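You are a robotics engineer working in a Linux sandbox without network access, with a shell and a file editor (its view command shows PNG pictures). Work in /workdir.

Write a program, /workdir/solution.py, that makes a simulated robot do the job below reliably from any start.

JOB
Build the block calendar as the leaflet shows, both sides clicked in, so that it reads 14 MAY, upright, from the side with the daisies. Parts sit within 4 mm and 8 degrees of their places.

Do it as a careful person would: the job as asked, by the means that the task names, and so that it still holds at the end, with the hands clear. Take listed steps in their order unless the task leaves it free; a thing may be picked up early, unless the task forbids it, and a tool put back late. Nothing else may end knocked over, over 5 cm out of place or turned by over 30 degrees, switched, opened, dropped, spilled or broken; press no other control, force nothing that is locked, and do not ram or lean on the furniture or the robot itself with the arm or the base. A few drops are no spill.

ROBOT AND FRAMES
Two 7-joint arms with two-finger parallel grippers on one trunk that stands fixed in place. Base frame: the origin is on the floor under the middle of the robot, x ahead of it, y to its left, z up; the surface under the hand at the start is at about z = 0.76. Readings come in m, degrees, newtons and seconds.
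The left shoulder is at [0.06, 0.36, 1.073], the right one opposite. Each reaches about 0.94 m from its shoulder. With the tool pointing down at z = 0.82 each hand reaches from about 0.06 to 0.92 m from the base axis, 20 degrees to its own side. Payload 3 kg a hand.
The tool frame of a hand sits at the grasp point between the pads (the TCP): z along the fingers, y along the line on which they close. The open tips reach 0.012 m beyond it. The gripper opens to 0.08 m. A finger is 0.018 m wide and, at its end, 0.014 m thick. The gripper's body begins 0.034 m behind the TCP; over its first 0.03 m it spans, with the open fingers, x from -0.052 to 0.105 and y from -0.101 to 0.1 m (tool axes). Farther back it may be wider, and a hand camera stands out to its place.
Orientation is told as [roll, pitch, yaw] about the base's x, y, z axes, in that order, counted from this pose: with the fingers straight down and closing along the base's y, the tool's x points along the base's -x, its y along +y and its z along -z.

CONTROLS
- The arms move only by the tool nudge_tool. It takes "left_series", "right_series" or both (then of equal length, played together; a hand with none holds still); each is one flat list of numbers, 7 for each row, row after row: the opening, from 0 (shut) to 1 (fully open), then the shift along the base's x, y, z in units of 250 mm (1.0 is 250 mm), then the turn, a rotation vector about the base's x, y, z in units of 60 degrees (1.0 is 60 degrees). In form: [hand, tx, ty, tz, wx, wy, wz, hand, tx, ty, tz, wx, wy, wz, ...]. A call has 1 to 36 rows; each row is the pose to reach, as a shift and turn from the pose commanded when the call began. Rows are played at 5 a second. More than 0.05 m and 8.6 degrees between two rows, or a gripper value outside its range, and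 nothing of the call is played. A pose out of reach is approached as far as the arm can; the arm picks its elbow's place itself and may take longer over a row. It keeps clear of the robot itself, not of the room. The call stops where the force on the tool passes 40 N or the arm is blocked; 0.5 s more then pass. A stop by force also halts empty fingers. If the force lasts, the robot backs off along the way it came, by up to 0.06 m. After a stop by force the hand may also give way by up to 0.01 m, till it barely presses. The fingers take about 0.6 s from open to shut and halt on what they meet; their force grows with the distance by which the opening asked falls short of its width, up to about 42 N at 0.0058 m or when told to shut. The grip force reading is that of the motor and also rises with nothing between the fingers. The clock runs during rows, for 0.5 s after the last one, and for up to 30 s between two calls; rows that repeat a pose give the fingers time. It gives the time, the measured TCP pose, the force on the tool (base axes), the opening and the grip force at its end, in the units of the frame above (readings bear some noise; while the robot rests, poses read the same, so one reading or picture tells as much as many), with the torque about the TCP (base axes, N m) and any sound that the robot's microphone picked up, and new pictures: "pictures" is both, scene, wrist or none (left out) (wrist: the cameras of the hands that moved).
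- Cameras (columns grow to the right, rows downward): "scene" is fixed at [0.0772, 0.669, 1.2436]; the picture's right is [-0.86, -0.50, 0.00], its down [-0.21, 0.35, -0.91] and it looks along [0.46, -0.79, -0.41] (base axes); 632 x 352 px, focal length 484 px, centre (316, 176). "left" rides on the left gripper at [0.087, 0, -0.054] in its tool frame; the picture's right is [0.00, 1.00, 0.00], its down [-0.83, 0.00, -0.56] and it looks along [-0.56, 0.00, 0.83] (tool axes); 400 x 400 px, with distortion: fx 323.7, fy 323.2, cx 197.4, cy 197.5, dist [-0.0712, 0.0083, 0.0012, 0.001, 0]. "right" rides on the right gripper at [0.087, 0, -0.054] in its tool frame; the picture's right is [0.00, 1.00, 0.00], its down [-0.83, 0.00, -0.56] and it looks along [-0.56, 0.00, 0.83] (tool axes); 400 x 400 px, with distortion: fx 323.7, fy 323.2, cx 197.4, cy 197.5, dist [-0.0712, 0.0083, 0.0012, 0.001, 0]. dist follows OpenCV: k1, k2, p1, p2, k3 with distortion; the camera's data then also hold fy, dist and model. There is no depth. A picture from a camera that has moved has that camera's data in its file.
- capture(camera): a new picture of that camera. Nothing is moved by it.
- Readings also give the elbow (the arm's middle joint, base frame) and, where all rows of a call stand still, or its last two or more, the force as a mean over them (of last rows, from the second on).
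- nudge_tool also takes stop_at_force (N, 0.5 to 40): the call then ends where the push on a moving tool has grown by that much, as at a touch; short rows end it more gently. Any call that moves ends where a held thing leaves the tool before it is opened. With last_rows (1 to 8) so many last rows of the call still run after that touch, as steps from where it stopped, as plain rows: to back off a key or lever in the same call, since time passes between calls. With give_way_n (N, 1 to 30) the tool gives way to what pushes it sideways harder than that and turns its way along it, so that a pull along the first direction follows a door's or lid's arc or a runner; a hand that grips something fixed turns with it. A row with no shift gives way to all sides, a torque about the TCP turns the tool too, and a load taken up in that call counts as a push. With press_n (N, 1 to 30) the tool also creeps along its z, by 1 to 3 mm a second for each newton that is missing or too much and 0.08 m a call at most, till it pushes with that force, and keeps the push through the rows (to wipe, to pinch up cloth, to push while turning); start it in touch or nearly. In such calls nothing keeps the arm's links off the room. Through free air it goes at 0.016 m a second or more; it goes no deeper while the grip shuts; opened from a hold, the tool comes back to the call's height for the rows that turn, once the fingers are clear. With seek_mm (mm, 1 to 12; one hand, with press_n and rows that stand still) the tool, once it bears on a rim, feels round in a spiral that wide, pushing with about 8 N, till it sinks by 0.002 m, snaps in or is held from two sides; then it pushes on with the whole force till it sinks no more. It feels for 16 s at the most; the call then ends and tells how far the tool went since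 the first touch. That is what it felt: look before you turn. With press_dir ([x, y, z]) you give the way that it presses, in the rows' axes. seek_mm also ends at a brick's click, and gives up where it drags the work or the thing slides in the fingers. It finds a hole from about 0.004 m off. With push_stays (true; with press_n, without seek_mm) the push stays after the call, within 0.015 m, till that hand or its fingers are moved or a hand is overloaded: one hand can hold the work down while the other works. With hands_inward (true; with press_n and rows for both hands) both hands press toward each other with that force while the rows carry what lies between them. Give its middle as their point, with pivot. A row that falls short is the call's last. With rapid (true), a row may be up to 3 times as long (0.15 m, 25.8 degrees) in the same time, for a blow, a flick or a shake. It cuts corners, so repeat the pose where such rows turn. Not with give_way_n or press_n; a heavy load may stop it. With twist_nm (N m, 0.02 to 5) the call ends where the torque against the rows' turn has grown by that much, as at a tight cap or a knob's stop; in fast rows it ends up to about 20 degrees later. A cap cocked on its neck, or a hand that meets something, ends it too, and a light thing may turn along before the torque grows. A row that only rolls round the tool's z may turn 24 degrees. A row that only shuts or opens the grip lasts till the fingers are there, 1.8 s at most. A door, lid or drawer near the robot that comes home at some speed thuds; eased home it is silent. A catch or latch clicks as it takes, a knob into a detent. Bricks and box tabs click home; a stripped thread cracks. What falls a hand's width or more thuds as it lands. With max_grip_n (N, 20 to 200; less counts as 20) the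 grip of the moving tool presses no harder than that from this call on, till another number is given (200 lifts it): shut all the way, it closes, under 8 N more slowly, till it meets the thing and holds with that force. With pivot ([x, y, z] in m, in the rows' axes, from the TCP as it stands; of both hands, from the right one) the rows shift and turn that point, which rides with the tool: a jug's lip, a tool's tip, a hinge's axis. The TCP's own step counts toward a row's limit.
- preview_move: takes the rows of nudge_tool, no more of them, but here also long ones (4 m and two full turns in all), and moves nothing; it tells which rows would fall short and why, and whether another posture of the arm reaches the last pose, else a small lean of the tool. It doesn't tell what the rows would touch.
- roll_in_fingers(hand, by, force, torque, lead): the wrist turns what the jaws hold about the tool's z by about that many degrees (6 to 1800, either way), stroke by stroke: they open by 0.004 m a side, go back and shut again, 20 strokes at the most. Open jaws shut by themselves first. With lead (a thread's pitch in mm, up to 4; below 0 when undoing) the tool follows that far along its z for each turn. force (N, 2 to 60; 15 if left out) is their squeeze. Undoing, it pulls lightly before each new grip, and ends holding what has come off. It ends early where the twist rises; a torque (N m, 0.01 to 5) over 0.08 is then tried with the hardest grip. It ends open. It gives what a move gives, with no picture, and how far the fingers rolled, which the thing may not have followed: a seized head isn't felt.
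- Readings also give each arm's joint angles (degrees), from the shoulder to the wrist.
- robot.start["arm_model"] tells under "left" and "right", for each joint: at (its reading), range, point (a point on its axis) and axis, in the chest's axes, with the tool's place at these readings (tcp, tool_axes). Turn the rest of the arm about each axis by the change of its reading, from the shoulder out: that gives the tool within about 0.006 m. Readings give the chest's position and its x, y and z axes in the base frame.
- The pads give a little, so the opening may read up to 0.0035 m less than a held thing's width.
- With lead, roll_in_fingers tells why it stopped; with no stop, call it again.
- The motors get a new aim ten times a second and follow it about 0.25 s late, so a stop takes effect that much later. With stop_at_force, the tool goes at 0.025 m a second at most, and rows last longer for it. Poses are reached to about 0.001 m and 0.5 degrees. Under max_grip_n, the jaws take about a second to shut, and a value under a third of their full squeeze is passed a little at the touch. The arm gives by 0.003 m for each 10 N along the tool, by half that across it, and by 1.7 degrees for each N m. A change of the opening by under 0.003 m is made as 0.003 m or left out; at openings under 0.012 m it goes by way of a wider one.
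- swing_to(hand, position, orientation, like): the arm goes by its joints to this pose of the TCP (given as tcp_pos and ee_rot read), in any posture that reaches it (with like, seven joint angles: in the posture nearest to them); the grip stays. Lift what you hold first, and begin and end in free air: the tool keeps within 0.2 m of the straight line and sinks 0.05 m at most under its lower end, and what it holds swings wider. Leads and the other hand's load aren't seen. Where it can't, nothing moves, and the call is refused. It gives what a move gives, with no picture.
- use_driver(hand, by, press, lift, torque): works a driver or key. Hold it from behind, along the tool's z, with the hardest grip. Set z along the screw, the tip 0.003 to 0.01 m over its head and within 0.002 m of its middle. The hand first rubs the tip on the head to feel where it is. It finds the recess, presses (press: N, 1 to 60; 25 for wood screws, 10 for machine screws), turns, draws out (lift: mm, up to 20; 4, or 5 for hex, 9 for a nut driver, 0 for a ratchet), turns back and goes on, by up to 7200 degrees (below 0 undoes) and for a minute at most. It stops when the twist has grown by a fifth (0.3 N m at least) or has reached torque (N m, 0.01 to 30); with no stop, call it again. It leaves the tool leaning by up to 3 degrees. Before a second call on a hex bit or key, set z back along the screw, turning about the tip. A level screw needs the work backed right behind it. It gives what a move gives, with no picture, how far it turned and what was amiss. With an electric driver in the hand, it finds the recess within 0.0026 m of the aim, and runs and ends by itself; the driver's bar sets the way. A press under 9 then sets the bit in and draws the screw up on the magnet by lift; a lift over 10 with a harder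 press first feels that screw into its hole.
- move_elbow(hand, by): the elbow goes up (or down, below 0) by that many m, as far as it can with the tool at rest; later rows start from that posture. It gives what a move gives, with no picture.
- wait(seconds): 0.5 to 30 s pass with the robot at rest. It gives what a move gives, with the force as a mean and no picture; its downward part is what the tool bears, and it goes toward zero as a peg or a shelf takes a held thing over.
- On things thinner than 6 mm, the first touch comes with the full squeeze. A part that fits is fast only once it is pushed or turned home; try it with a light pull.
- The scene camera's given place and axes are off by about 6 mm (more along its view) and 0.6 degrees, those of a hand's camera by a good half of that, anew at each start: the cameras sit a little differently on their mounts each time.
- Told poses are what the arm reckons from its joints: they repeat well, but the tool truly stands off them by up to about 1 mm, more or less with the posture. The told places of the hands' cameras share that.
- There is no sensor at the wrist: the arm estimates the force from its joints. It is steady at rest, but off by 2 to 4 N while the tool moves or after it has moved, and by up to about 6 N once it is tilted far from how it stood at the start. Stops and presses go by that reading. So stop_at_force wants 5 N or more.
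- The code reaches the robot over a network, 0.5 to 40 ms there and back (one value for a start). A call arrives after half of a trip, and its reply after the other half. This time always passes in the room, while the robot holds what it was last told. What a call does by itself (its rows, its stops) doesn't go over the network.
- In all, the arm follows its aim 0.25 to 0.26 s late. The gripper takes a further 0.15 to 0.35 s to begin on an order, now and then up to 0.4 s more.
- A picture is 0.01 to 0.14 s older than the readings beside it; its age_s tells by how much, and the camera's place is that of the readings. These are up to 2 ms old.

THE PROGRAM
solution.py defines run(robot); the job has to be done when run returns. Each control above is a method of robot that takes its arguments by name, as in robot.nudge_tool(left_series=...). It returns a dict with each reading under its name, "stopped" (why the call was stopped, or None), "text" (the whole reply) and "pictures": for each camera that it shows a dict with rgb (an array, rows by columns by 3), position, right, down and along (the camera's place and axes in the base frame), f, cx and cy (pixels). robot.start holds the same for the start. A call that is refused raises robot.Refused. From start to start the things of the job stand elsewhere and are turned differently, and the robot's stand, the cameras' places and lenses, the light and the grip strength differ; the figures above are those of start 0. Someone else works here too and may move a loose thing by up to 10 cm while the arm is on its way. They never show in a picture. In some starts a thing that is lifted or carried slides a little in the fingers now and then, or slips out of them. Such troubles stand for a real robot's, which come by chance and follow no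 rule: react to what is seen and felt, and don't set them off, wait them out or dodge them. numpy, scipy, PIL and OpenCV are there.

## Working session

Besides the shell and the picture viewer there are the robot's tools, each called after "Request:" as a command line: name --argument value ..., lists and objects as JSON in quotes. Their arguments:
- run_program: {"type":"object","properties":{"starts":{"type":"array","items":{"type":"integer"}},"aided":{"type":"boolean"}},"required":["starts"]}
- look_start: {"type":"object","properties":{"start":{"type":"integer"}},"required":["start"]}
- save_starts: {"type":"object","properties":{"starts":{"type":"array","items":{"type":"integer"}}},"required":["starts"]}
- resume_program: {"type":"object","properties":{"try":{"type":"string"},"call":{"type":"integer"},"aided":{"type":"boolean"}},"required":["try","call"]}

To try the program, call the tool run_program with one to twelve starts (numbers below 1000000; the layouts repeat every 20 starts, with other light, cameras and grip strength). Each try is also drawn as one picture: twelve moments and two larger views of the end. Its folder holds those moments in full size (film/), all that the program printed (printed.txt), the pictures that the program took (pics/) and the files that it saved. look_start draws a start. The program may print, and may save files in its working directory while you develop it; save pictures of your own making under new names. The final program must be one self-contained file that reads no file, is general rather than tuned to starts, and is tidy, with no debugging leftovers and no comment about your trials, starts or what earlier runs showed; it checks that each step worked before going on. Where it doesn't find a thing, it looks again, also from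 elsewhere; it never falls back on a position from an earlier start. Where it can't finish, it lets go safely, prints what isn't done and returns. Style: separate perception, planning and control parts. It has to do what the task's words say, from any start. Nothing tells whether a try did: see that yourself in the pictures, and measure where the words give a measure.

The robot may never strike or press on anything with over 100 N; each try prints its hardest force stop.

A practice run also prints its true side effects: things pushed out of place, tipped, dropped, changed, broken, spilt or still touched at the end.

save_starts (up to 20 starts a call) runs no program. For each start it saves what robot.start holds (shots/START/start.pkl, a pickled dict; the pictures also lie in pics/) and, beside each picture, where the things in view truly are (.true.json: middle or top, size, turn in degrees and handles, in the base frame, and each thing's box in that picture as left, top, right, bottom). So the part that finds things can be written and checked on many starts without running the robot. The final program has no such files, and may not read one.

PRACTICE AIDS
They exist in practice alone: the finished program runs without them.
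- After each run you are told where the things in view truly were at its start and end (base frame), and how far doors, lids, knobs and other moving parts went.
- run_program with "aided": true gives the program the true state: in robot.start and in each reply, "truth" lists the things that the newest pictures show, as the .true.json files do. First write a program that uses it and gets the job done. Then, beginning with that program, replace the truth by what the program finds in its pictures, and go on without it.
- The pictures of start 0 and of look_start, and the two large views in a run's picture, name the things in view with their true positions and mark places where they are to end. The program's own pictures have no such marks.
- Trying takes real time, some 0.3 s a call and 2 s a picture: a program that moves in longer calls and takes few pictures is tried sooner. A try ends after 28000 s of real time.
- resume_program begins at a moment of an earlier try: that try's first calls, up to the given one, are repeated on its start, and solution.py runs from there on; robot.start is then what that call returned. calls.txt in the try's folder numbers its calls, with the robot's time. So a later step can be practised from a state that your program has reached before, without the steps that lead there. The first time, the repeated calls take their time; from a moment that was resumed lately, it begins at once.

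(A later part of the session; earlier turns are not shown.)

```bash
cd /workdir; cat src/22_mount.py src/23_marks.py src/24_find.py
```

```text
class Mount:
    """How a hand's camera truly sits: a correction to the place that it is told to have."""

    def __init__(self):
        self.correction = np.eye(4)
        self.slack = 6 * MM

    def calibrate(self, pictures, scene, floor_doubt):
        """Makes pictures of the plinth from different sides agree. Returns its pose, or None."""
        plinth, blockers = scene.poses[PLINTH], scene.things(without=[PLINTH])
        doubts = spread((4, 4, 8), 0.6), spread((20, 20, floor_doubt / MM), (0.15, 0.15, 10))
        prior = np.diag(np.concatenate([np.diag(doubt) for doubt in doubts]) ** -2)
        level = BASE.resting(turn(EZ, heading(plinth[:, 0])), *plinth[:2, 3], scene.floor)
        for doubt, reach in ((spread(5, (1, 1, 2)), 24), (spread(1.5, 1), 8), (spread(1, 1), 6)):
            fits = [(picture, fit_edges(BASE, plinth, [picture], doubt, blockers, reach))
                    for picture in pictures]
            terms = [self._equations(picture, fit, plinth) for picture, fit in fits
                     if fit.support > 0.5]
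            if len(terms) < 4:
                break
            slopes, misfits = (np.array(field) for field in zip(*terms))
            drift = np.concatenate([twist_between(np.eye(4), self.correction),
                                    twist_between(level, plinth)])
            weights = np.ones(len(terms))
            for _ in range(5):
                change = np.linalg.solve(
                    np.einsum("n,nij,nik->jk", weights, slopes, slopes) + prior,
                    np.einsum("n,nij,ni->j", weights, slopes, misfits) - prior @ drift)
                left_over = np.linalg.norm(misfits - slopes @ change, axis=1)
                weights = 1 / (1 + (left_over / 4) ** 2)
            self.correction = self.correction @ twisted(np.eye(4), change[:6])
            plinth = twisted(plinth, change[6:])
        else:
            if (left_over < 5).sum() >= max(4, len(pictures) - 2):
                self.slack = 1.5 * MM
                return plinth
        self.correction = np.eye(4)
        return None

    @staticmethod
    def _equations(picture, fit, plinth):
        """How one sighting depends on the mount's and the plinth's errors, in its own sigmas."""
        axes, eye = picture.camera[:3, :3], picture.camera[:3, 3]
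        lever = np.cross(axes.T, plinth[:3, 3] - eye).T
        effect = np.block([[axes, lever], [np.zeros((3, 3)), axes]])
        scatter = np.linalg.inv(fit.information + np.eye(6)) + spread(0.25, 0.1) ** 2
        weight = np.linalg.inv(np.linalg.cholesky(scatter))
        return weight @ np.hstack([-effect, np.eye(6)]), weight @ twist_between(plinth, fit.pose)


DIGITS = """
....+++.... .....++.... ....+++.... ....+++.... ......+++.. ....+++.... .+++++++++.
..+#####... ...+###.... ..+#####+.. ..######+.. .....####.. ...#####+.. .#########.
..###+###.. ..#####.... .+##+++##+. .+##++###.. ....+####.. ..##+.+##.. .++++++###.
.+##...##.. .+#++##.... .+##...##+. .##+...##+. ....#####.. .+##...+... .......##..
.##+...##+. ....+##.... .......##+. .......##+. ...+#++##.. .##+....... ......+#+..
.##+...##+. ....+##.... ......+##+. ......###.. ...#+.+##.. .##++##+... ......##...
.##+...###. ....+##.... .....+###.. ....####... ..##..+##.. .########.. .....##+...
.##+...###. ....+##.... ....+###... ....####+.. .+#+..+##.. .###...##+. ....+##....
.##+...##+. ....+##.... ...+##+.... .......##+. .##...###.. .##+...###. ....##+....
.##+...##+. ....+##.... ..+##+..... .......###. +#########+ .##+...+##. ....##.....
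.+##...##.. ....+##.... .+##+...... .##+...###. +#########+ .+##...##+. ...+##.....
..##++###.. ..+.+##+... .####+++++. .####+###+. ......+##.. ..###+###.. ...###.....
..+#####... .#########. .#########. ..######+.. ......+##.. ...#####+.. ...###.....
....+++.... .+++++++++. .++++++++.. ....+++.... .......++.. ........... ...++......
"""
MONTHS = """
.....................+.......... ...+++..++...++.++...+..++++++.. .....++........+.......+....+...
....+##...##+...##+..##..+#+.... ...+##+.#+...##.##+..#+.##++++.. .....###.##...+#.##....##..+#+..
....+##+..##+..+###..+#+.##..... ....+#+.#+...##.###..#+.#+...... .....+##.##...##.##....+#++##...
....+###.+##+..+#+#+..####+..... .....#+.#+...##.###+.#+.##...... ......##.##...##.##.....####....
....+###+###+..##+##...###...... .....#+.#+...##.#++#+#+.#####+.. ......##.##...##.##......##+....
....+#+###+#+.+##+##...##+...... .....#+.#+...#+.#+.###+.##...... ......##.##...##.##......##.....
....+#+###+##.###+##+..##....... .+#++#+.##..+#+.#+..##+.##...... ...+++##.##+.+##.##+.....##.....
....+#++##+##+##...##..##+...... .+####..+####+..#+..+#+.######.. ...####+.+#####+.####++..##.....
.....+..+..+++++...++..++....... ................................ ....+++....+++....+++++...+.....
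"""


def glyphs(names, cell, drawing):
    """The drawn glyphs by name, each as its pixel's size and its picture, two pixels a cell."""
    columns = zip(*(line.split() for line in drawing.strip().splitlines()))
    inks = [np.float32([[".+#".index(sign) for sign in row] for row in rows]) for rows in columns]
    return {name: (cell / 2, cv2.resize(-ink, None, fx=2, fy=2)) for name, ink in zip(names, inks)}


GLYPHS = {**glyphs("0123467", 2 * MM, DIGITS), **glyphs(["MAY", "JUNE", "JULY"], 1 * MM, MONTHS)}


def mark_evidence(shape, frame, mark, picture, blockers):
    """Above 0 where the picture shows the mark on that face, below 0 where it shows another."""
    name, normal, up = mark
    pitch, glyph = GLYPHS[name]
    middle = normal * abs(shape.half @ normal)
    to_eye = apply(inverse(frame), picture.camera[:3, 3]) - middle
    sharpness = pitch * picture.lens[0, 0] * (to_eye @ normal) / (to_eye @ to_eye)
    if sharpness < 0.15:
        return 0.0
    sizes = np.add(glyph.shape, (4, round(4 * MM / pitch)))
    down, across = (np.arange(size) - (size - 1) / 2 for size in sizes)
    points = apply(frame, middle + pitch * (across[:, None] * np.cross(up, normal)
                                            - down[:, None, None] * up))
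    rows, columns = (np.round(np.linspace(3, size - 4, 6)).astype(int) for size in sizes)
    if picture.shows(points[np.ix_(rows, columns)].reshape(-1, 3), blockers).mean() < 0.85:
        return 0.0
    patch = sample(picture.rgb, picture.project(points)).sum(2)
    match = cv2.matchTemplate(patch, glyph, cv2.TM_CCOEFF_NORMED).max()
    return min(sharpness / 0.6, 1.0) * (max(match, 0.0) ** 2 - 0.4)


def read_marks(part, frame, pictures, blockers):
    """Turns a fitted pose so that the part's marks are where the pictures show them.

    Returns that pose and its lead over the next best way to turn it.
    """
    options = [frame @ same for same in part.shape.symmetries]
    scores = np.array([sum(mark_evidence(part.shape, option, mark, picture, blockers)
                           for mark in part.marks for picture in pictures) for option in options])
    second, best = np.argsort(scores)[-2:]
    return options[best], scores[best] - max(scores[second], 0.0)


FAINT, SEEN, PLAIN, CLEAR, SHARP = 0.25, 0.5, 0.68, 0.75, 0.85
READ = {BAR: 0.2, CUBE: 0.35}


def view_blockers(scene, without):
    return Boxes.union([scene.things(without, "solids"), LEAFLET.moved(scene.board)])


def best_of(sightings):
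    return max(sightings, key=lambda sighting: sighting.rank, default=Sighting(None))


def refine(part, guess, pictures, scene, uncertainty, reach=14):
    """The part as the pictures show it near the guess."""
    blockers = view_blockers(scene, [part])
    sighting = fit_edges(part.shape, guess, pictures, uncertainty, blockers, reach)
    sighting.colour, sighting.in_view = colour_share(part, sighting.pose, pictures, blockers)
    return sighting


def track(part, guess, pictures, scene):
    """The part near the guess: at rest and level where that fits, else however it stands."""
    level = refine(part, scene.settled(part, guess), pictures, scene,
                   spread((3, 3, 0.4), (0.3, 0.3, 4)))
    level.pose = scene.between_sides(part, level.pose)
    if level.support > (PLAIN if scene.is_settled(part, guess) else SHARP):
        return level
    free = refine(part, guess, pictures, scene, spread(3, 6))
    distance, angle = distance_and_angle(level.pose, free.pose)
    doubt = 0.25 if distance < 3.5 * MM and angle < 5 else 0.12
    return level if level.merit > free.merit - doubt else free


def facing_right(plinth, pictures, scene):
    """The plinth's pose or the opposite one, whichever has the rail where the pictures show it."""
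    return max((plinth, about_face(plinth)), key=lambda guess: sum(
        refine(PLINTH, guess, [picture], scene, spread(5, (1, 1, 2)), 24).support
        for picture in pictures))


def built_up(scene):
    """What is built on the plinth, as boxes in its frame."""
    return Boxes.union(part.shape.solids.moved(part.place) for part in scene.built)


def track_calendar(guess, pictures, scene, doubt=(3, 2)):
    """The plinth near the guess, fitted together with the sides that are clicked in."""
    sides = [part for part in scene.built if part.shape is SIDE]
    whole = copy.copy(BASE)
    whole.edges = np.concatenate([apply(part.place, part.shape.edges) for part in [PLINTH] + sides])
    whole.solids = Boxes.union([BASE.solids, built_up(scene)])
    blockers, (shift, spin) = view_blockers(scene, [PLINTH] + scene.built), doubt
    sighting = fit_edges(whole, scene.settled(PLINTH, guess), pictures,
                         spread((shift, shift, 0.5), (0.2, 0.2, spin)), blockers, 6 * shift)
    blockers = Boxes.union([blockers, built_up(scene).moved(sighting.pose)])
    sighting.colour = colour_share(PLINTH, sighting.pose, pictures, blockers)[0]
    sighting.in_view = sighting.length / 60
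    return sighting


def search_calendar(picture, scene):
    """The best sighting of the calendar, wherever it stands in the picture."""
    guesses = level_candidates(PLINTH, scene.floor, picture, scene.on_board,
                               scene.things([PLINTH] + scene.built), built_up(scene))
    return best_of(track_calendar(guess, [picture], scene, (5, 4))
                   for guess in guesses + [scene.poses[PLINTH]])


def search_gift_box(pictures, scene):
    """The best sighting of the gift box on the table behind the board."""
    return best_of(refine(GIFT_BOX, guess, pictures, scene, spread((8, 8, 1), (0.2, 0.2, 4)), 24)
                   for picture in pictures for guess in level_candidates(
                       GIFT_BOX, scene.floor - BOARD_SIZE[2], picture,
                       lambda points: ~scene.on_board(points), scene.things()))


def track_load(part, guess, picture, scene):
    """The held part. Between the pads it is apt to slide down or to turn, and hardly else."""
    across = picture.tool[:3, 1]
    lever = guess[:3, 3] - apply(picture.tool, 5 * MM * EZ)
    sink, swing = np.append(-EZ * MM, (0, 0, 0)), np.radians([*np.cross(across, lever), *across])
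    lopsided = min(0.1 + abs(np.cross(lever, EZ) @ across) / (20 * MM), 1.0)
    play = spread((1.3, 0.6, 0.2), (0.4, 0.1, 0.4), picture.tool[:3, :3])
    near = refine(part, guess, [picture], scene,
                  np.column_stack([play, 0.6 * sink, lopsided * swing]), 18)
    if near.support > SHARP and distance_and_angle(guess, near.pose)[0] < 3.5 * MM:
        return near
    loose = np.column_stack([1.5 * play, 3 * sink, 5 * lopsided * swing])
    tries = [refine(part, twisted(guess, depth * sink + angle * swing), [picture], scene, loose, 28)
             for angle in (0, 12, -12) for depth in (0, 5, 10)]

    def credit(sighting):
        turned = distance_and_angle(guess, sighting.pose)[1] > 4 * lopsided + 1
        risen = sighting.pose[2, 3] > guess[2, 3] + 1.5 * MM
        return sighting.support + 0.08 * (int(sighting is near) - int(turned) - int(risen))

    return max(tries + [near], key=credit)


def sobered(picture, part, scene):
    """A copy in which the part's colour counts for less where it might be there without it.

    That is on the fingers, the rack, the leaflet, things of a like colour and off the board.
    """
    alike = [part.colour] + [other for colour, other, _ in LOOKALIKES if colour == part.colour]
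    unlike = [other for other in scene.poses if other is part or other.colour not in alike]
    decoys = Boxes.union([view_blockers(scene, unlike), picture.fingers]).grown(2 * MM)
    columns, rows = np.meshgrid(*(np.arange(1.5, size, 4) for size in picture.size))
    ends = picture.on_plane(np.column_stack([columns.ravel(), rows.ravel()]), scene.floor + 3 * MM)
    doubtful = decoys.hide(ends, picture.camera[:3, 3]) | ~scene.on_board(ends)
    limit = cv2.erode(np.float32(1 - 0.5 * doubtful.reshape(rows.shape)), np.ones((3, 3)))
    sober = copy.copy(picture)
    sober.edginess = picture.edginess
    sober.likeness = {part.colour: np.minimum(picture.likeness[part.colour],
                                              cv2.resize(limit, picture.size))}
    return sober


def suspicion(part, frame, picture, sober):
    """What speaks against a pose: its colour goes on past its outline, or would be there anyway."""
    covered, spilt, _ = rough_fits(part, frame[None], sober)
    return 0.25 * spilt[0] + 0.4 * (rough_fits(part, frame[None], picture)[0] - covered)[0]


def find_patch(part, pictures, scene):
    """A rough pose at the largest patch of the part's colour that nothing else explains."""
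    best, largest = None, 150 * MM ** 2
    for picture in pictures:
        mask = np.uint8(sobered(picture, part, scene).likeness[part.colour] > 0.6)
        _, _, stats, middles = cv2.connectedComponentsWithStats(
            cv2.morphologyEx(mask, cv2.MORPH_OPEN, np.ones((5, 5), np.uint8)))
        spots = picture.on_plane(middles[1:], scene.floor + 15 * MM)
        scales = picture.homogeneous(spots)[:, 2] / picture.lens[0, 0]
        for spot, area in zip(spots, stats[1:, cv2.CC_STAT_AREA] * scales ** 2):
            if area > largest and scene.untried(part, spot[None])[0]:
                best, largest = pose(spot, part.shape.stance), area
    return best


def search(part, pictures, scene, radius=np.inf):
    """The best sighting of the part resting within the radius of where it was last seen."""
    last = scene.poses.get(part, scene.last_seen.get(part))
    slack = max(picture.mount.slack for picture in pictures) / MM
    uncertainty = spread((2 + slack, 2 + slack, slack), (2, 2, 6))
    others = scene.things([part])
    sightings = [refine(part, socket, pictures, scene, uncertainty) for socket in scene.sockets(part)]

    def strayed(points):
        return 0.0 if last is None else np.linalg.norm((points - last[:3, 3])[..., :2], axis=-1)

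    def allowed(covers, points):
        return covers(points) & (strayed(points) < radius) & scene.untried(part, points)

    for picture in pictures:
        sober = sobered(picture, part, scene)
        same_hand = [other for other in pictures if other.mount is picture.mount]
        for floor, covers in scene.floors(part):
            odd = floor > scene.floor and (last is None or not scene.over_plinth(last[:3, 3]))
            for guess in level_candidates(part, floor, sober, functools.partial(allowed, covers),
                                          others):
                sighting = refine(part, guess, same_hand, scene, uncertainty)
                sighting.doubt = (suspicion(part, sighting.pose, picture, sober) + 0.12 * odd
                                  + 0.5 * max(strayed(guess[:3, 3]) - 0.12, 0))
                sightings.append(sighting)
    return best_of(sighting for sighting in sightings if sighting.merit > FAINT)


def search_tumbled(part, guess, pictures, scene):
    """The part about where the guess is, however it leans, from pictures of different sides."""
    blockers = view_blockers(scene, [part])
    sober = [sobered(picture, part, scene) for picture in pictures]

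    def judged(sighting):
        gaps = part.shape.solids.clearance(sighting.pose, blockers)[0]
        corners = apply(sighting.pose, part.shape.corners)
        propped = (gaps < 3 * MM or scene.is_settled(part, sighting.pose)
                   or 0 < scene.on_board(corners).mean() < 1)
        sighting.doubt = 0.25 * (gaps < -3 * MM or not propped) + 0.8 * np.mean(
            [suspicion(part, sighting.pose, *pair) for pair in zip(pictures, sober)])
        return sighting

    guesses = tumbled_candidates(part, guess[:3, 3], scene.floor - BOARD_SIZE[2], sober,
                                 Boxes.union([blockers, BOARD.blocks.moved(scene.board)]))
    if part.shape is SIDE:
        guesses += [frame @ pose(3 * MM * EZ, turn(EX, 180)) for frame in guesses]
    best = best_of(judged(refine(part, frame, pictures, scene, spread(3, 6)))
                   for frame in guesses + [guess] + scene.sockets(part))
    best, plain = (judged(track(part, frame, pictures, scene)) for frame in (best.pose, guess))
    return plain if plain.rank > best.rank - 0.08 else best
```

```bash
cd /workdir; cat src/30_plan_arm.py src/32_plan_route.py; cat src/40_control.py
```

```text
# ======================================================================================
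# Planning
# ======================================================================================

def wrapped(angle):
    """An angle in radians, brought within half a turn of zero."""
    return (angle + np.pi) % (2 * np.pi) - np.pi


def tool_yaw(frames):
    """How far each tool pose is turned about the vertical, in radians."""
    turned = frames[..., :3, :3] @ TOOL_DOWN
    return np.arctan2(turned[..., 1, 0] - turned[..., 0, 1], turned[..., 0, 0] + turned[..., 1, 1])


def tool_pose(position, yaw, lean=0.0, sway=0.0):
    """A tool that points down at a yaw, then leans about its y and sways about its x."""
    return pose(position, turn(EZ, yaw) @ TOOL_DOWN @ turn(EY, lean) @ turn(EX, sway))


class Kinematics:
    """An arm's chain of joints. It tells what is in reach with the elbow about upright."""

    USED = np.radians([(-120, 120), (-70, 90), (-60, 60), (34, 167), (-100, 100), (-24, 165),
                       (-199, 109)])

    def __init__(self, model, chest):
        self.points = apply(chest, model["point"])
        self.axes = np.array([chest[:3, :3] @ unit(np.array(axis)) for axis in model["axis"]])
        self.rest = np.radians(model["at"])
        axes = Rotation.from_matrix(np.array(model["tool_axes"]).T).as_matrix()
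        self.tool = chest @ pose(model["tcp"], axes)
        self.shoulder = self.points[0]

    def _bearing(self, frames):
        way = frames[..., :3, 3] - self.shoulder
        return np.arctan2(way[..., 1], way[..., 0])

    def wrist_yaw(self, frames):
        """The tool's yaw, counted the way round that the last joint can turn."""
        middle = (tool_yaw(self.tool) + self._bearing(frames) - self._bearing(self.tool)
                  + np.sign(self.axes[6, 2]) * (self.USED[6].mean() - self.rest[6]))
        return middle + wrapped(tool_yaw(frames) - middle)

    def _forward(self, angles):
        """The tool's rotations, positions and Jacobians."""
        rotation = np.broadcast_to(np.eye(3), (len(angles), 3, 3))
        origin = np.zeros((len(angles), 3))
        axes, points = [], []
        for axis, point, angle in zip(self.axes, self.points, (angles - self.rest).T):
            axes.append(rotation @ axis)
            points.append(rotation @ point + origin)
            skew = np.cross(np.eye(3), axis)
            rotation = rotation @ (np.eye(3) + np.multiply.outer(np.sin(angle), skew)
                                   + np.multiply.outer(1 - np.cos(angle), skew @ skew))
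            origin = points[-1] - rotation @ point
        position = rotation @ self.tool[:3, 3] + origin
        axes, points = np.stack(axes, 1), np.stack(points, 1)
        jacobian = np.concatenate([np.cross(axes, position[:, None] - points), axes], 2)
        return rotation @ self.tool[:3, :3], position, jacobian.transpose(0, 2, 1)

    def solve(self, frames):
        """The joint angles for each pose, and whether they reach it."""
        swing = self._bearing(frames) - self._bearing(self.tool)
        angles = np.tile(np.radians([0.0, 30, 0, 90, 0, 60, 0]), (len(frames), 1))
        angles[:, 0] = self.rest[0] + self.rest[2] + np.sign(self.axes[0, 2]) * swing
        angles[:, 6] = self.rest[6] + np.sign(self.axes[6, 2]) * (
            self.wrist_yaw(frames) - tool_yaw(self.tool) - swing)
        for _ in range(9):
            rotation, position, jacobian = self._forward(angles)
            spin = np.cross(rotation, frames[:, :3, :3], axis=1).sum(2) / 2
            error = np.hstack([frames[:, :3, 3] - position, spin])
            slopes = jacobian.transpose(0, 2, 1)
            step = (slopes @ np.linalg.solve(jacobian @ slopes + 1e-5 * np.eye(6),
                                             error[..., None]))[..., 0]
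            angles += step / np.maximum(np.abs(step).max(1, keepdims=True) / 0.5, 1)
        return angles, np.abs(error).max(1) < 2 * MM

    def room(self, frames):
        """By how many degrees the joints stay within their use; below 0 out of reach."""
        frames = np.asarray(frames).reshape(-1, 4, 4)
        if not len(frames):
            return np.zeros(0)
        angles, reached = self.solve(frames)
        room = np.minimum(angles - self.USED[:, 0], self.USED[:, 1] - angles)
        return np.where(reached, np.degrees(room.min(1)), -90.0)

    def between(self, start, end, shares):
        """Poses on the straight way between two poses, turning as the wrist can."""
        ends = np.array([start, end])
        yaws = self.wrist_yaw(ends)
        spins = Rotation.from_rotvec(np.outer(yaws, EZ))
        tilts = (spins.inv() * Rotation.from_matrix(ends[:, :3, :3] @ TOOL_DOWN)).as_rotvec()
        mix = np.column_stack([1 - shares, shares])
        rotations = Rotation.from_rotvec(np.outer(mix @ yaws, EZ)) * Rotation.from_rotvec(
            mix @ tilts)
        frames = np.tile(np.eye(4), (len(shares), 1, 1))
        frames[:, :3, :3] = rotations.as_matrix() @ TOOL_DOWN
        frames[:, :3, 3] = mix @ ends[:, :3, 3]
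        return frames

    def steps(self, start, end, stride, angle):
        """How many steps of at most that stride and angle the way takes."""
        ends = np.array([start, end])
        yaw = np.degrees(np.abs(np.diff(self.wrist_yaw(ends))[0]))
        own = [turn(EZ, -np.degrees(tool_yaw(frame))) @ frame[:3, :3] for frame in ends]
        lean = distance_and_angle(pose(rotation=own[0]), pose(rotation=own[1]))[1]
        length = np.linalg.norm(end[:3, 3] - start[:3, 3])
        return max(1, int(np.ceil(max(length / stride, (yaw + lean) / angle))))

    def along(self, waypoints, stride=0.012, angle=6.0):
        """Closely spaced poses along the waypoints, without the first one."""
        legs = []
        for start, end in zip(waypoints, waypoints[1:]):
            count = self.steps(start, end, stride, angle)
            legs.append(self.between(start, end, np.arange(1, count + 1) / count))
        return np.concatenate(legs)


def plan_route(kinematics, start, goal, body, obstacles, margin):
    """Waypoints that take the body (boxes in the tool's frame) clear of everything, or None."""
    ends = np.array([start, goal])
    tight = np.minimum(body.clearance(ends, obstacles), margin) - 1.5 * MM
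    leeway = min(0.0, kinematics.room(ends).min()) - 4
    for height, retreat in route_options(ends[:, 2, 3].max()):
        bends = [] if height is None else [
            shifted(end, (-retreat, 0, height - end[2, 3])) for end in ends]
        waypoints = [start] + [bend for bend, end in zip(bends, ends)
                               if distance_and_angle(bend, end)[0] > 2 * MM] + [goal]
        frames = kinematics.along(waypoints)
        away = np.linalg.norm(frames[:, None, :3, 3] - ends[:, :3, 3], axis=2)
        wanted = np.minimum((tight + 0.15 * away).min(1), margin)
        if (kinematics.room(frames).min() > leeway
                and (body.clearance(frames, obstacles) >= wanted).all()):
            return waypoints
    return None


def route_options(height):
    """Straight on first; then ever higher, also drawn back toward the robot."""
    yield None, 0.0
    for rise in (0.0, 0.025, 0.05, 0.08, 0.12, 0.17, 0.23):
        for retreat in (0.0, 0.04, 0.1):
            if retreat < rise + 0.01:
                yield height + rise, retreat


def viewpoints(hand, target, distances, obstacles, leans=(-15, 0, 15, 30), sways=(0,)):
    """All tool poses in reach and clear from which the hand's camera looks at the point.

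    The point is seen above the picture's middle: clear of the fingers and what they hold.
    """
    frames, above = [], 0.35 if hand.load else 0.1
    for yaw, lean, sway, distance in itertools.product(range(0, 360, 15), leans, sways, distances):
        frame = tool_pose((0, 0, 0), yaw, lean, sway)
        aimed_at = apply(frame @ hand.camera_on_tool, (0, -above * distance, distance))
        frames.append(shifted(frame, target - aimed_at))
    frames = np.array(frames)
    frames = frames[hand.kinematics.room(frames) > 4]
    return frames[hand.body().clearance(frames, obstacles) > 22 * MM]


def aims_at(hand, target, distance):
    """Tells whether the hand's camera has the point well in its picture, within that distance."""
    x, y, z = apply(inverse(hand.aim @ hand.camera_on_tool), target)
    return 0.6 * distance < z < 1.1 * distance and abs(x) < 0.3 * z and abs(y + 0.1 * z) < 0.3 * z


def effort(hand, frames):
    """About how many seconds the hand takes to each of the poses."""
    yaws = hand.kinematics.wrist_yaw(frames) - hand.kinematics.wrist_yaw(hand.aim)
    return (np.linalg.norm(frames[:, :3, 3] - hand.aim[:3, 3], axis=1) / 0.15
            + np.abs(np.degrees(yaws)) / 35)


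def calibration_views(hand, target, obstacles, count=7):
    """Views of the point that differ as much as they can, in the order of the wrist's turn."""
    frames = viewpoints(hand, target, (0.16, 0.2), obstacles, (-15, 0, 25), (-20, 0, 20))
    if len(frames) < count:
        return []
    rotations = frames[:, :3, :3].reshape(-1, 9)
    chosen = [int(np.argmin(effort(hand, frames)))]
    while len(chosen) < count:
        apart = np.linalg.norm(rotations[:, None] - rotations[chosen], axis=2).min(1)
        chosen.append(int(np.argmax(apart)))
    views = frames[chosen][np.argsort(hand.kinematics.wrist_yaw(frames[chosen]))]
    return views if np.diff(effort(hand, views[[0, -1]])) > 0 else views[::-1]


# ======================================================================================
# Control
# ======================================================================================

class Setback(Exception):
    """A step didn't go as planned; looking and planning again may help."""


Load = collections.namedtuple("Load", "part pose width")


class Hand:
    """One arm with its gripper and its camera."""

    ROW_SHIFT, ROW_TURN, ROWS, CALL_TURN = 0.25, 60.0, 36, 150.0

    def __init__(self, robot, name):
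        start = robot.start
        self.robot, self.name = robot, name
        chest = pose(start["chest position"], np.array(start["chest axes"]).T)
        self.kinematics = Kinematics(start["arm_model"][name], chest)
        self.mount = Mount()
        self.load = None
        self.clicks = 0
        self.side = np.sign(self.kinematics.shoulder[1])
        self._note(start)
        self.opening = min(self.gap, WIDEST_GAP)
        self.aim, self._readings = self.tool, 1
        self.camera_on_tool = inverse(self.tool) @ camera_pose(start["pictures"][name])

    def _note(self, reply):
        angles = Rotation.from_euler("xyz", reply[self.name + "_ee_rot"], degrees=True)
        self.tool = pose(reply[self.name + "_tcp_pos"], angles.as_matrix() @ TOOL_DOWN)
        self.gap = reply[self.name + "_finger_gap"]
        self.reply = reply
        self.clicks += any(sound in str(reply.get("heard")) for sound in ("snap", "click"))

    def body(self):
        """The hand and what it carries, with room for that to sag, in the tool's frame."""
        carried = [self.load.part.shape.blocks.moved(shifted(self.load.pose, -sag * self.aim[2, :3]))
                   for sag in (0, SAG)] if self.load else []
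        return Boxes.union([hand_boxes(self.gap)] + carried)

    @property
    def lost_load(self):
        return self.load is not None and self.gap < self.load.width - 4 * MM

    def check_hold(self):
        if self.lost_load:
            raise Setback(f"the {self.load.part.name} slipped out of the fingers")

    def picture(self, shot):
        tool = camera_pose(shot) @ inverse(self.camera_on_tool)
        return Picture(shot, self.mount, tool, self.gap)

    def look(self):
        return self.picture(self.robot.capture(camera=self.name)["pictures"][self.name])

    def _call(self, frames, **options):
        """One call of rows. Rows count from the pose last asked for, so that is kept as aim."""
        rows = []
        for frame in frames:
            twist = twist_between(self.aim, frame)
            rows += [self.opening / WIDEST_GAP, *twist[:3] / self.ROW_SHIFT,
                     *np.degrees(twist[3:]) / self.ROW_TURN]
        options[self.name + "_series"] = [round(float(value), 6) for value in rows]
        try:
            self._note(self.robot.nudge_tool(**options))
        except self.robot.Refused as refusal:
            raise Setback(f"the {self.name} hand refused a move ({refusal})") from refusal
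        distance, angle = distance_and_angle(frames[-1], self.tool)
        if self.reply["stopped"] or "press_n" in options or distance > 4 * MM or angle > 3:
            self.aim, self._readings = self.tool, 1
            return False
        self._readings += 1
        share = max(1 / self._readings, 0.08)
        self.aim = twisted(frames[-1], share * twist_between(frames[-1], self.tool))
        return True

    def _play(self, frames, **options):
        """Runs the tool through the poses. Tells whether it got to the last one."""
        frames = list(frames)
        while frames:
            count = 1
            while (count < min(len(frames), self.ROWS)
                   and distance_and_angle(self.aim, frames[count])[1] < self.CALL_TURN):
                count += 1
            if not self._call(frames[:count], **options):
                return False
            frames = frames[count:]
        return True

    def _eased(self, start, end, stride, angle):
        """The rows of one leg, short ones at its two ends."""
        count = self.kinematics.steps(start, end, stride, angle)
        lengths = np.concatenate([[0.35], np.ones(count - 1), [0.5, 0.15]])
        return list(self.kinematics.between(start, end, np.cumsum(lengths) / lengths.sum()))

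    def travel(self, waypoints):
        """Goes along waypoints in free air, more gently with a load."""
        stride, angle = (0.022, 6.5) if self.load else (0.04, 8.0)
        frames = []
        for start, end in zip([self.aim] + waypoints[1:], waypoints[1:]):
            frames += self._eased(start, end, stride, angle)
        if not self._play(frames + frames[-1:]):
            self.check_hold()
            raise Setback(f"the {self.name} hand didn't get where it was going")

    @property
    def wound_up(self):
        """Tells whether the upper arm's joints have gone round to near their stops."""
        return abs(self.reply[self.name + "_joint angles"][2]) > 85

    def unwind(self):
        """Swings the arm into its usual posture; the tool ends where it is."""
        angles = Rotation.from_matrix(self.aim[:3, :3] @ TOOL_DOWN).as_euler("xyz", degrees=True)
        usual = np.degrees(self.kinematics.solve(self.aim[None])[0][0])
        with contextlib.suppress(self.robot.Refused):
            self._note(self.robot.swing_to(hand=self.name, position=self.aim[:3, 3].tolist(),
                                           orientation=angles.tolist(), like=usual.tolist()))
            self.aim, self._readings = self.tool, 1

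    def glide(self, *goals):
        """Goes straight from pose to pose nearby."""
        self._play(frame for start, end in zip([self.aim, *goals], goals)
                   for frame in self._eased(start, end, 0.008, 3.0))

    def rise(self, height):
        self.glide(shifted(self.aim, height * EZ))

    def back_off(self):
        """Leaves the way it came in."""
        self.glide(*way_in(self.aim)[1::-1])

    def feel(self, *goals, force=7.0, stride=5 * MM):
        """Goes slowly through the poses, until it touches something. Tells whether it did."""
        frames = self.kinematics.along([self.aim, *goals], stride, 1.5)
        return not self._play([*frames, frames[-1]], stop_at_force=force)

    def set_gap(self, gap):
        self.opening = float(np.clip(gap, 0, WIDEST_GAP))
        self._call([self.aim])
        self._call([self.aim] * 2)

    def press(self, force):
        """Pushes down until that force is met, and eases off again."""
        self.feel(shifted(self.aim, -0.035 * EZ), force=force, stride=1.3 * MM)

    def seek(self):
        """Bears lightly on a rim and feels round for the hole. Eases off at the end."""
        self._call([self.aim] * 3, press_n=10, press_dir=[0, 0, -1], seek_mm=3)
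        if not self.reply["stopped"]:
            self.press(5)
```

```bash
cd /workdir; cat src/34_plan_grasp.py
```

```text
HOVER = 60 * MM
SLACK = 4 * MM
SAG = 16 * MM

Transfer = collections.namedtuple("Transfer", "hand grasp width target final")


class Grasps:
    """The ways to hold a shape: tool poses in its frame, with their widths and drawbacks."""

    LEANS = (0, 8, -8, 15, -15, 22, -22, 30, -30, 37, -37, 44, -44, 51, -51)
    OFFSETS = np.array([0, 4, -4, 8, -8, 16, -16, 26, -26, 36, -36, 46, -46]) * MM

    def __init__(self, shape):
        found = [grasp for axes in right_angle_turns() for grasp in self._entering(shape, axes)]
        tools, widths, costs = (np.array(field) for field in zip(*found))
        clear = HAND_BODY.clearance(tools, shape.blocks) > 3 * MM
        self.tools, self.widths, self.costs = tools[clear], widths[clear], costs[clear]
        self.symmetries = np.array(shape.symmetries)
        twins = (self.symmetries[:, None] @ self.tools).reshape(len(self.symmetries), -1, 16)
        self.twins = KDTree(self.tools.reshape(-1, 16)).query(twins)[1]

    def _entering(self, shape, axes):
        """The grasps that close along the axes' y and come in along their z."""
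        corners = shape.corners @ axes
        length, width, depth = np.ptp(corners, axis=0)
        if width > WIDEST_GAP - 3 * MM:
            return
        full = min(depth - 2.5 * MM, 0.42 * depth + 4.5 * MM)
        for bite, lean, offset in itertools.product(
                (full, 0.7 * full) if full > 15 * MM else (full,), self.LEANS, self.OFFSETS):
            if abs(offset) > max(length / 2 - 10 * MM, 4.5 * MM):
                continue
            sine, cosine = np.sin(np.radians(lean)), np.cos(np.radians(lean))
            tip = max(12 * cosine + 6 * abs(sine), 10 * cosine + 9 * abs(sine)) * MM
            touch = max(FINGER_REACH - bite / 2, 2 * MM)
            position = (offset - touch * sine, 0, corners[:, 2].min() + bite - tip)
            area = min(bite, 19 * MM) * min(length / 2 + 6 * MM - abs(offset), length, 18 * MM) / MM ** 2
            cost = (150 / area + abs(offset) / (16 * MM) + abs(lean) / 100 + 0.3 * (bite < full)
                    + 1.5 * (width > WIDEST_GAP - 10 * MM))
            yield pose(axes @ position, axes @ turn(EY, lean)), width, cost

    def costs_at(self, frames, hands, obstacles):
        """The cost of each grasp, by frame, hand and grasp; infinite where it won't do."""
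        tools = np.asarray(frames)[:, None] @ self.tools
        costs = np.full((len(frames), len(hands), len(self.tools)), np.inf, np.float32)
        upright = (tools[..., 2, 2] < -0.4) & (np.abs(tools[..., 2, 1]) < 0.65)
        for width in np.unique(self.widths):
            at, grasp = np.nonzero(upright & (self.widths == width))
            costs[at, :, grasp] = approach_costs(tools[at, grasp], width + SLACK, hands, obstacles)
        return costs

    def any_way_round(self, frames, hands, obstacles):
        """The frames in all turns that keep the shape, and the grasps' costs at those."""
        costs = np.concatenate([self.costs_at([frame], hands, obstacles) for frame in frames])
        return ((np.asarray(frames)[:, None] @ self.symmetries).reshape(-1, 4, 4),
                costs[:, :, self.twins].swapaxes(1, 2).reshape(-1, *costs.shape[1:]))


@functools.lru_cache
def grasps_of(shape):
    return Grasps(shape)


def grasp_costs(part, scene, hands, obstacles):
    """What it costs to take the part where it is, by hand and grasp."""
    grasps = grasps_of(part.shape)
    return grasps.costs_at([scene.poses[part]], hands, obstacles)[0] + grasps.costs


def way_in(tools):
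    """The poses by which a tool comes to its place: first along the fingers, then straight down."""
    poses = np.repeat(np.asarray(tools)[None], 5, axis=0)
    for frames, share in zip(poses, (0.75, 0.75, 0.5, 0.25, 0)):
        frames[..., 2, 3] += share * HOVER
    poses[0, ..., :3, 3] -= 0.25 * HOVER * poses[0, ..., :3, 2]
    return poses


def approach_costs(tools, gap, hands, obstacles):
    """What it costs each hand to come down to each tool pose with the fingers that far apart."""
    costs = np.full((len(tools), len(hands)), np.inf)
    fingers, index = finger_boxes(gap), np.arange(len(tools))
    space = np.full(len(tools), Boxes.FAR)
    for stage in way_in(tools)[::-1]:
        raised = stage[index]
        space[index] = np.minimum(space[index], HAND_BODY.clearance(raised, obstacles))
        index = index[(space[index] > 3 * MM) & (fingers.clearance(raised, obstacles) > 1.1 * MM)]
    tools = tools[index]
    room = np.column_stack([hand.kinematics.room(tools) for hand in hands])
    cramped = finger_boxes(gap + 6 * MM).clearance(tools, obstacles) < 1.1 * MM
    lean = np.degrees(np.arccos(np.clip(-tools[:, 2, 2], -1, 1)))
    shared = cramped + (lean / 30) ** 2 + (np.maximum(12 * MM - space[index], 0) / (5 * MM)) ** 2
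    costs[index] = np.where(room > 0, shared[:, None] + (np.maximum(20 - room, 0) / 12) ** 2, np.inf)
    return costs


def fits(hand, tool, gap, obstacles):
    """Tells whether the hand can still come to that pose, with less to spare than is planned."""
    return (hand.kinematics.room(tool)[0] > -4 and HAND_BODY.clearance(tool, obstacles)[0] > 1.5 * MM
            and finger_boxes(gap).clearance(tool, obstacles)[0] > 0)


def widest_gap(tool, width, obstacles):
    """An opening with good room round a part that the hand can come down with, or None."""
    way = way_in(tool)[1:]
    if HAND_BODY.clearance(way, obstacles).min() > 1.5 * MM:
        for extra, margin in ((16, 1.5), (10, 1.5), (7, 1.0), (4, 0.3)):
            gap = min(width + extra * MM, WIDEST_GAP)
            if finger_boxes(gap).clearance(way, obstacles).min() > margin * MM:
                return gap
    return None


def lift_over(part, target, things):
    """How high above the target the part is clear of everything, even if it sags in the grip."""
    lifts = np.arange(24, 100, 2) * MM
    space = part.shape.blocks.clearance([shifted(target, lift * EZ) for lift in lifts], things)
    return lifts[np.argmax((space > 5 * MM) | (lifts == lifts[-1]))] + SAG


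def plan_put_down(hand, scene):
    """A pose in which the hand can set down what it holds, as it holds it."""
    part = hand.load.part
    rests = np.array([rest @ same for rest in staging_poses(part, scene)
                      for same in part.shape.symmetries])
    tools = rests @ inverse(hand.load.pose)
    costs = approach_costs(tools, hand.load.width + SLACK, [hand], scene.obstacles([part]))[:, 0]
    return rests[np.argmin(np.minimum(costs, 100 + 100 * tools[:, 2, 2]) + effort(hand, tools) / 5)]


def free_spots(part, scene, count):
    """Points on the board, apart from each other, with room for the part to be set down."""
    grid = [(x, y, 0) for x in range(-250, 251, 20) for y in range(-80, 61, 20)]
    points = apply(scene.board, np.array(grid) * MM)
    taken = Boxes.union([scene.things([part]), PUSH_LANE.moved(scene.poses[PLINTH])])
    space = taken.distances(points + 10 * MM * EZ).min(1) - part.shape.radius
    near = (scene.poses[part] + scene.poses[PLINTH])[:3, 3] / 2
    merit = np.minimum(space, 0.04) - 0.08 * np.linalg.norm(points - near, axis=1)
    spots = []
    for point in points[np.argsort(-merit)][space[np.argsort(-merit)] > 8 * MM]:
        if len(spots) < count and all(np.linalg.norm(point - spot) > 0.075 for spot in spots):
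            spots.append(point)
    return spots


def staging_poses(part, scene):
    """Poses for the part to rest in between two grasps; a side may also stand in the rack."""
    shape = part.shape
    poses = [shape.resting(turn(EZ, angle) @ shape.stance, *spot[:2], scene.floor)
             for spot in free_spots(part, scene, 4) for angle in range(0, shape.period, 30)]
    if shape is SIDE:
        others = [frame[:3, 3] for other, frame in scene.poses.items() if other is not part]
        poses += [seat for seat in scene.rack @ np.array(RACK_SEATS)
                  if np.linalg.norm(others - seat[:3, 3], axis=1).min() > 0.03]
    return poses


def tipped(part, frame, floor):
    """Poses on an edge from which the part tips into that pose when it is let go."""
    half, rotation = part.shape.half, frame[:3, :3]
    return [part.shape.resting(turn(rotation[:, axis], angle) @ rotation, *frame[:2, 3], floor)
            for axis in range(3) for angle in (-20, 20)
            if abs(rotation[2, axis]) < 0.1 and np.ptp(np.delete(half, axis)) < 1 * MM]


class TransferPlanner:
    """Finds the next move of a part toward its place: straight there or by way of the board.

    mishaps: (hand, tool pose) of earlier grasps that went wrong; others are preferred
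    """

    REGRASP = 4.0

    def __init__(self, part, scene, hands, mishaps=()):
        self.part, self.scene, self.hands, self.grasps = part, scene, hands, grasps_of(part.shape)
        self.obstacles = Boxes.union([scene.obstacles([part]), scene.calendar_before(part)])
        self.take = grasp_costs(part, scene, hands, scene.obstacles([part]))
        tools = scene.poses[part] @ self.grasps.tools
        for hand, tool in mishaps:
            alike = np.linalg.norm(tools[:, :3, :3] - tool[:3, :3], axis=(1, 2)) < 0.5
            same_spot = ((np.linalg.norm(tools[:, :3, 3] - tool[:3, 3], axis=1) < 7 * MM)
                         & (np.abs(tools[:, :3, 1] @ tool[:3, 1]) > 0.9))
            self.take[hands.index(hand), alike] += 1.0
            self.take[:, same_spot] += 1.0
        self.targets = scene.set_downs(part)
        later = STEPS[STEPS.index(part):]
        in_calendar = [other for other in later if other in scene.poses
                       and scene.over_plinth(scene.poses[other][:3, 3])]
        self.put = self.grasps.costs_at(self.targets, hands, Boxes.union(
            [scene.obstacles([part] + in_calendar), scene.calendar_before(part)]))

    def onward(self):
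        """The transfers that lead toward the part's place, the best one first."""
        if not np.isfinite(self.take).any() or not np.isfinite(self.put).any():
            return []
        found = self._ranked(self.take + self.put, self.targets, True)
        if not found or found[0][0] > self.take.min() + self.put.min() + self.REGRASP + 1.5:
            found += self._by_the_board(False)
        if min(found, key=lambda pair: pair[0], default=[np.inf])[0] > 14:
            found += self._by_the_board(True)
        return [transfer for _, transfer in sorted(found, key=lambda pair: pair[0])]

    def aside(self):
        """The transfers to a spot from which the part can be fetched when its turn comes."""
        return [transfer for _, transfer in self._by_the_board(False, 50.0)]

    def _ranked(self, costs, targets, final, count=40):
        """The cheapest (cost, transfer) pairs from costs by target, hand and grasp."""
        order, ranked = np.argpartition(costs, count, axis=None)[:count], []
        for at, arm, index in zip(*np.unravel_index(order, costs.shape)):
            hand, grasp = self.hands[arm], self.grasps.tools[index]
            if np.isfinite(costs[at, arm, index]):
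                tools = np.array([hand.aim, self.scene.poses[self.part] @ grasp,
                                  targets[at] @ grasp])
                turning = np.abs(np.diff(hand.kinematics.wrist_yaw(tools))) @ (0.03, 0.12)
                ranked.append((costs[at, arm, index] + turning, Transfer(
                    hand, grasp, self.grasps.widths[index], targets[at], final)))
        return sorted(ranked, key=lambda pair: pair[0])

    def _by_the_board(self, tipping, dead_end=np.inf):
        """Works back from the place, grasp by grasp, through the poses the part can rest in."""
        rests = staging_poses(self.part, self.scene)
        if not rests:
            return []
        edges = [(edge, index) for index, rest in enumerate(rests[:len(rests) // 2])
                 for edge in tipped(self.part, rest, self.scene.floor) if tipping]
        releases, costs = self.grasps.any_way_round(
            rests + [edge for edge, _ in edges], self.hands, self.obstacles)
        turns = len(self.grasps.symmetries)
        settles = np.add.outer(np.array([*range(len(rests)), *(index for _, index in edges)])
                               * turns, np.arange(turns)).ravel()
        at_rest, to_go = costs[:len(rests) * turns], self.put.min(0)
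        for _ in range(5):
            onward = np.minimum((at_rest + (self.grasps.costs + to_go)).min((1, 2)), dead_end)
            through = costs + np.float32(onward[settles, None, None] + self.REGRASP)
            to_go = np.minimum(to_go, through.min(0))
        return self._ranked(np.float32(self.take) + through, releases, False)


def in_the_way(part, scene, hands):
    """A part to be set aside before this one is fitted, or None.

    That is one that lies in the calendar too early, one that the growing calendar would hem
    in, or one that keeps the hands from taking this part or from pushing it.
    """
    later = [other for other in STEPS[STEPS.index(part) + 1:] if other in scene.poses]
    for other in reversed(later):
        if scene.over_plinth(scene.poses[other][:3, 3]) and other not in scene.built:
            return other
    for other in later:
        if other not in scene.built and other.shape is not SIDE:
            turn_come = Boxes.union([scene.obstacles(STEPS[:STEPS.index(other) + 1]),
                                     scene.calendar_before(other)])
            then = grasp_costs(other, scene, hands, turn_come).min()
            if then > 5 and grasp_costs(other, scene, hands, scene.obstacles([other])).min() < then - 2:
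                return other
    if next_stroke(part, scene) is not None:
        lane = PUSH_LANE.moved(scene.poses[PLINTH])
        for other in reversed(later):
            if other.shape.blocks.clearance(scene.poses[other], lane)[0] < 0:
                return other
    if not np.isfinite(grasp_costs(part, scene, hands, scene.obstacles([part]))).any():
        for other in later:
            if np.isfinite(grasp_costs(part, scene, hands, scene.obstacles([part, other]))).any():
                return other
    return None


Push = collections.namedtuple("Push", "hand gap tool")
Stroke = collections.namedtuple("Stroke", "start length sideways")


class AskewBar:
    """A bar's ends in the calendar's axes, mirrored so that its right end is the one ahead.

    leading, trailing: how far each end's back corner is behind the sides' front edges
    play: how far the leading end is from the side next to it
    """

    def __init__(self, part, frame, scene):
        local = inverse(scene.poses[PLINTH]) @ frame
        yaw = twist_between(part.nearest_variant(part.place, local), local)[5]
        self.lead, self.yaw = (1 if yaw > 0 else -1), abs(yaw)
        self.x, self.y, self.z = local[:3, 3] * (self.lead, 1, 1)
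        corners = BAR.half[:2] * [(-1, 1), (1, 1), (1, -1)]
        trailing, back, front = (self.x, self.y) + corners @ turn(EZ, np.degrees(self.yaw))[:2, :2].T
        self.trailing_corner = trailing
        self.leading, self.trailing = back[1] - ENTRANCE, trailing[1] - ENTRANCE
        self.play = HALF_WAY_ACROSS - front[0] + max(ENTRANCE - front[1], 0) * np.tan(self.yaw)


def next_stroke(part, scene):
    """The push that takes a bar on the plinth toward its place, or None if there is none.

    A bar that would catch on a side is first pushed sideways. The stroke runs along its y.
    """
    plinth, frame = scene.poses[PLINTH], scene.poses[part]
    if part.shape is not BAR or np.degrees(np.hypot(*scene.misplacement(part)[3:5])) > 5:
        return None
    bar = AskewBar(part, frame, scene)
    if (abs(bar.z - BAR.half[2]) > 2 * MM or abs(bar.x) > 12 * MM or np.degrees(bar.yaw) > 40
            or bar.leading < 1.5 * MM or bar.y > part.place[1, 3]):
        return None
    if bar.trailing > 1.5 * MM or bar.play < 1.5 * MM:
        y = bar.y - BAR.half[1] / np.cos(bar.yaw) - 12 * MM * np.tan(bar.yaw) - 3 * MM
        return Stroke(plinth @ pose((bar.lead * bar.x, y, 0)),
                      part.place[1, 3] - BAR.half[1] + 0.6 * MM - y, False)
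    x, y = bar.trailing_corner
    start = pose((bar.lead * (x - 3 * MM), min(y - 6 * MM, ENTRANCE - 12 * MM), 0),
                 turn(EZ, -90 * bar.lead))
    slant = max(y - start[1, 3] - 8 * MM, 0) * np.tan(bar.yaw)
    return Stroke(plinth @ start, bar.play + slant + 4.5 * MM, True)


def push_ends(stroke, tool):
    """The tool's poses at both ends of a stroke, from its pose in the stroke's frame."""
    return [stroke.start @ shifted(tool, along * EY) for along in (0, stroke.length)]


def plan_push(part, scene, hands):
    """The best way to make a bar's next stroke with the back of a finger, or None."""
    stroke = next_stroke(part, scene)
    if stroke is None:
        return None
    obstacles, options = scene.obstacles([part]), []
    for gap, yaw, lean in itertools.product((0.03, 0.05, 0.065, 0.08), (0, 180), Grasps.LEANS[:13]):
        tool = tool_pose((0, -gap / 2 - FINGER_THICKNESS, 15.5 * MM), yaw, lean)
        tool[0, 3] -= tool[0, 2] * 7 * MM
        start, end = push_ends(stroke, tool)
        way = np.array([start, (start + end) / 2, end])
        costs = approach_costs(way, gap, hands, obstacles).max(0) + abs(lean) / 20
        options += [(cost + effort(hand, way[:1])[0] / 20, Push(hand, gap, tool))
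                    for cost, hand in zip(costs, hands) if np.isfinite(cost)]
    return min(options, key=lambda option: option[0], default=(0, None))[1]
```

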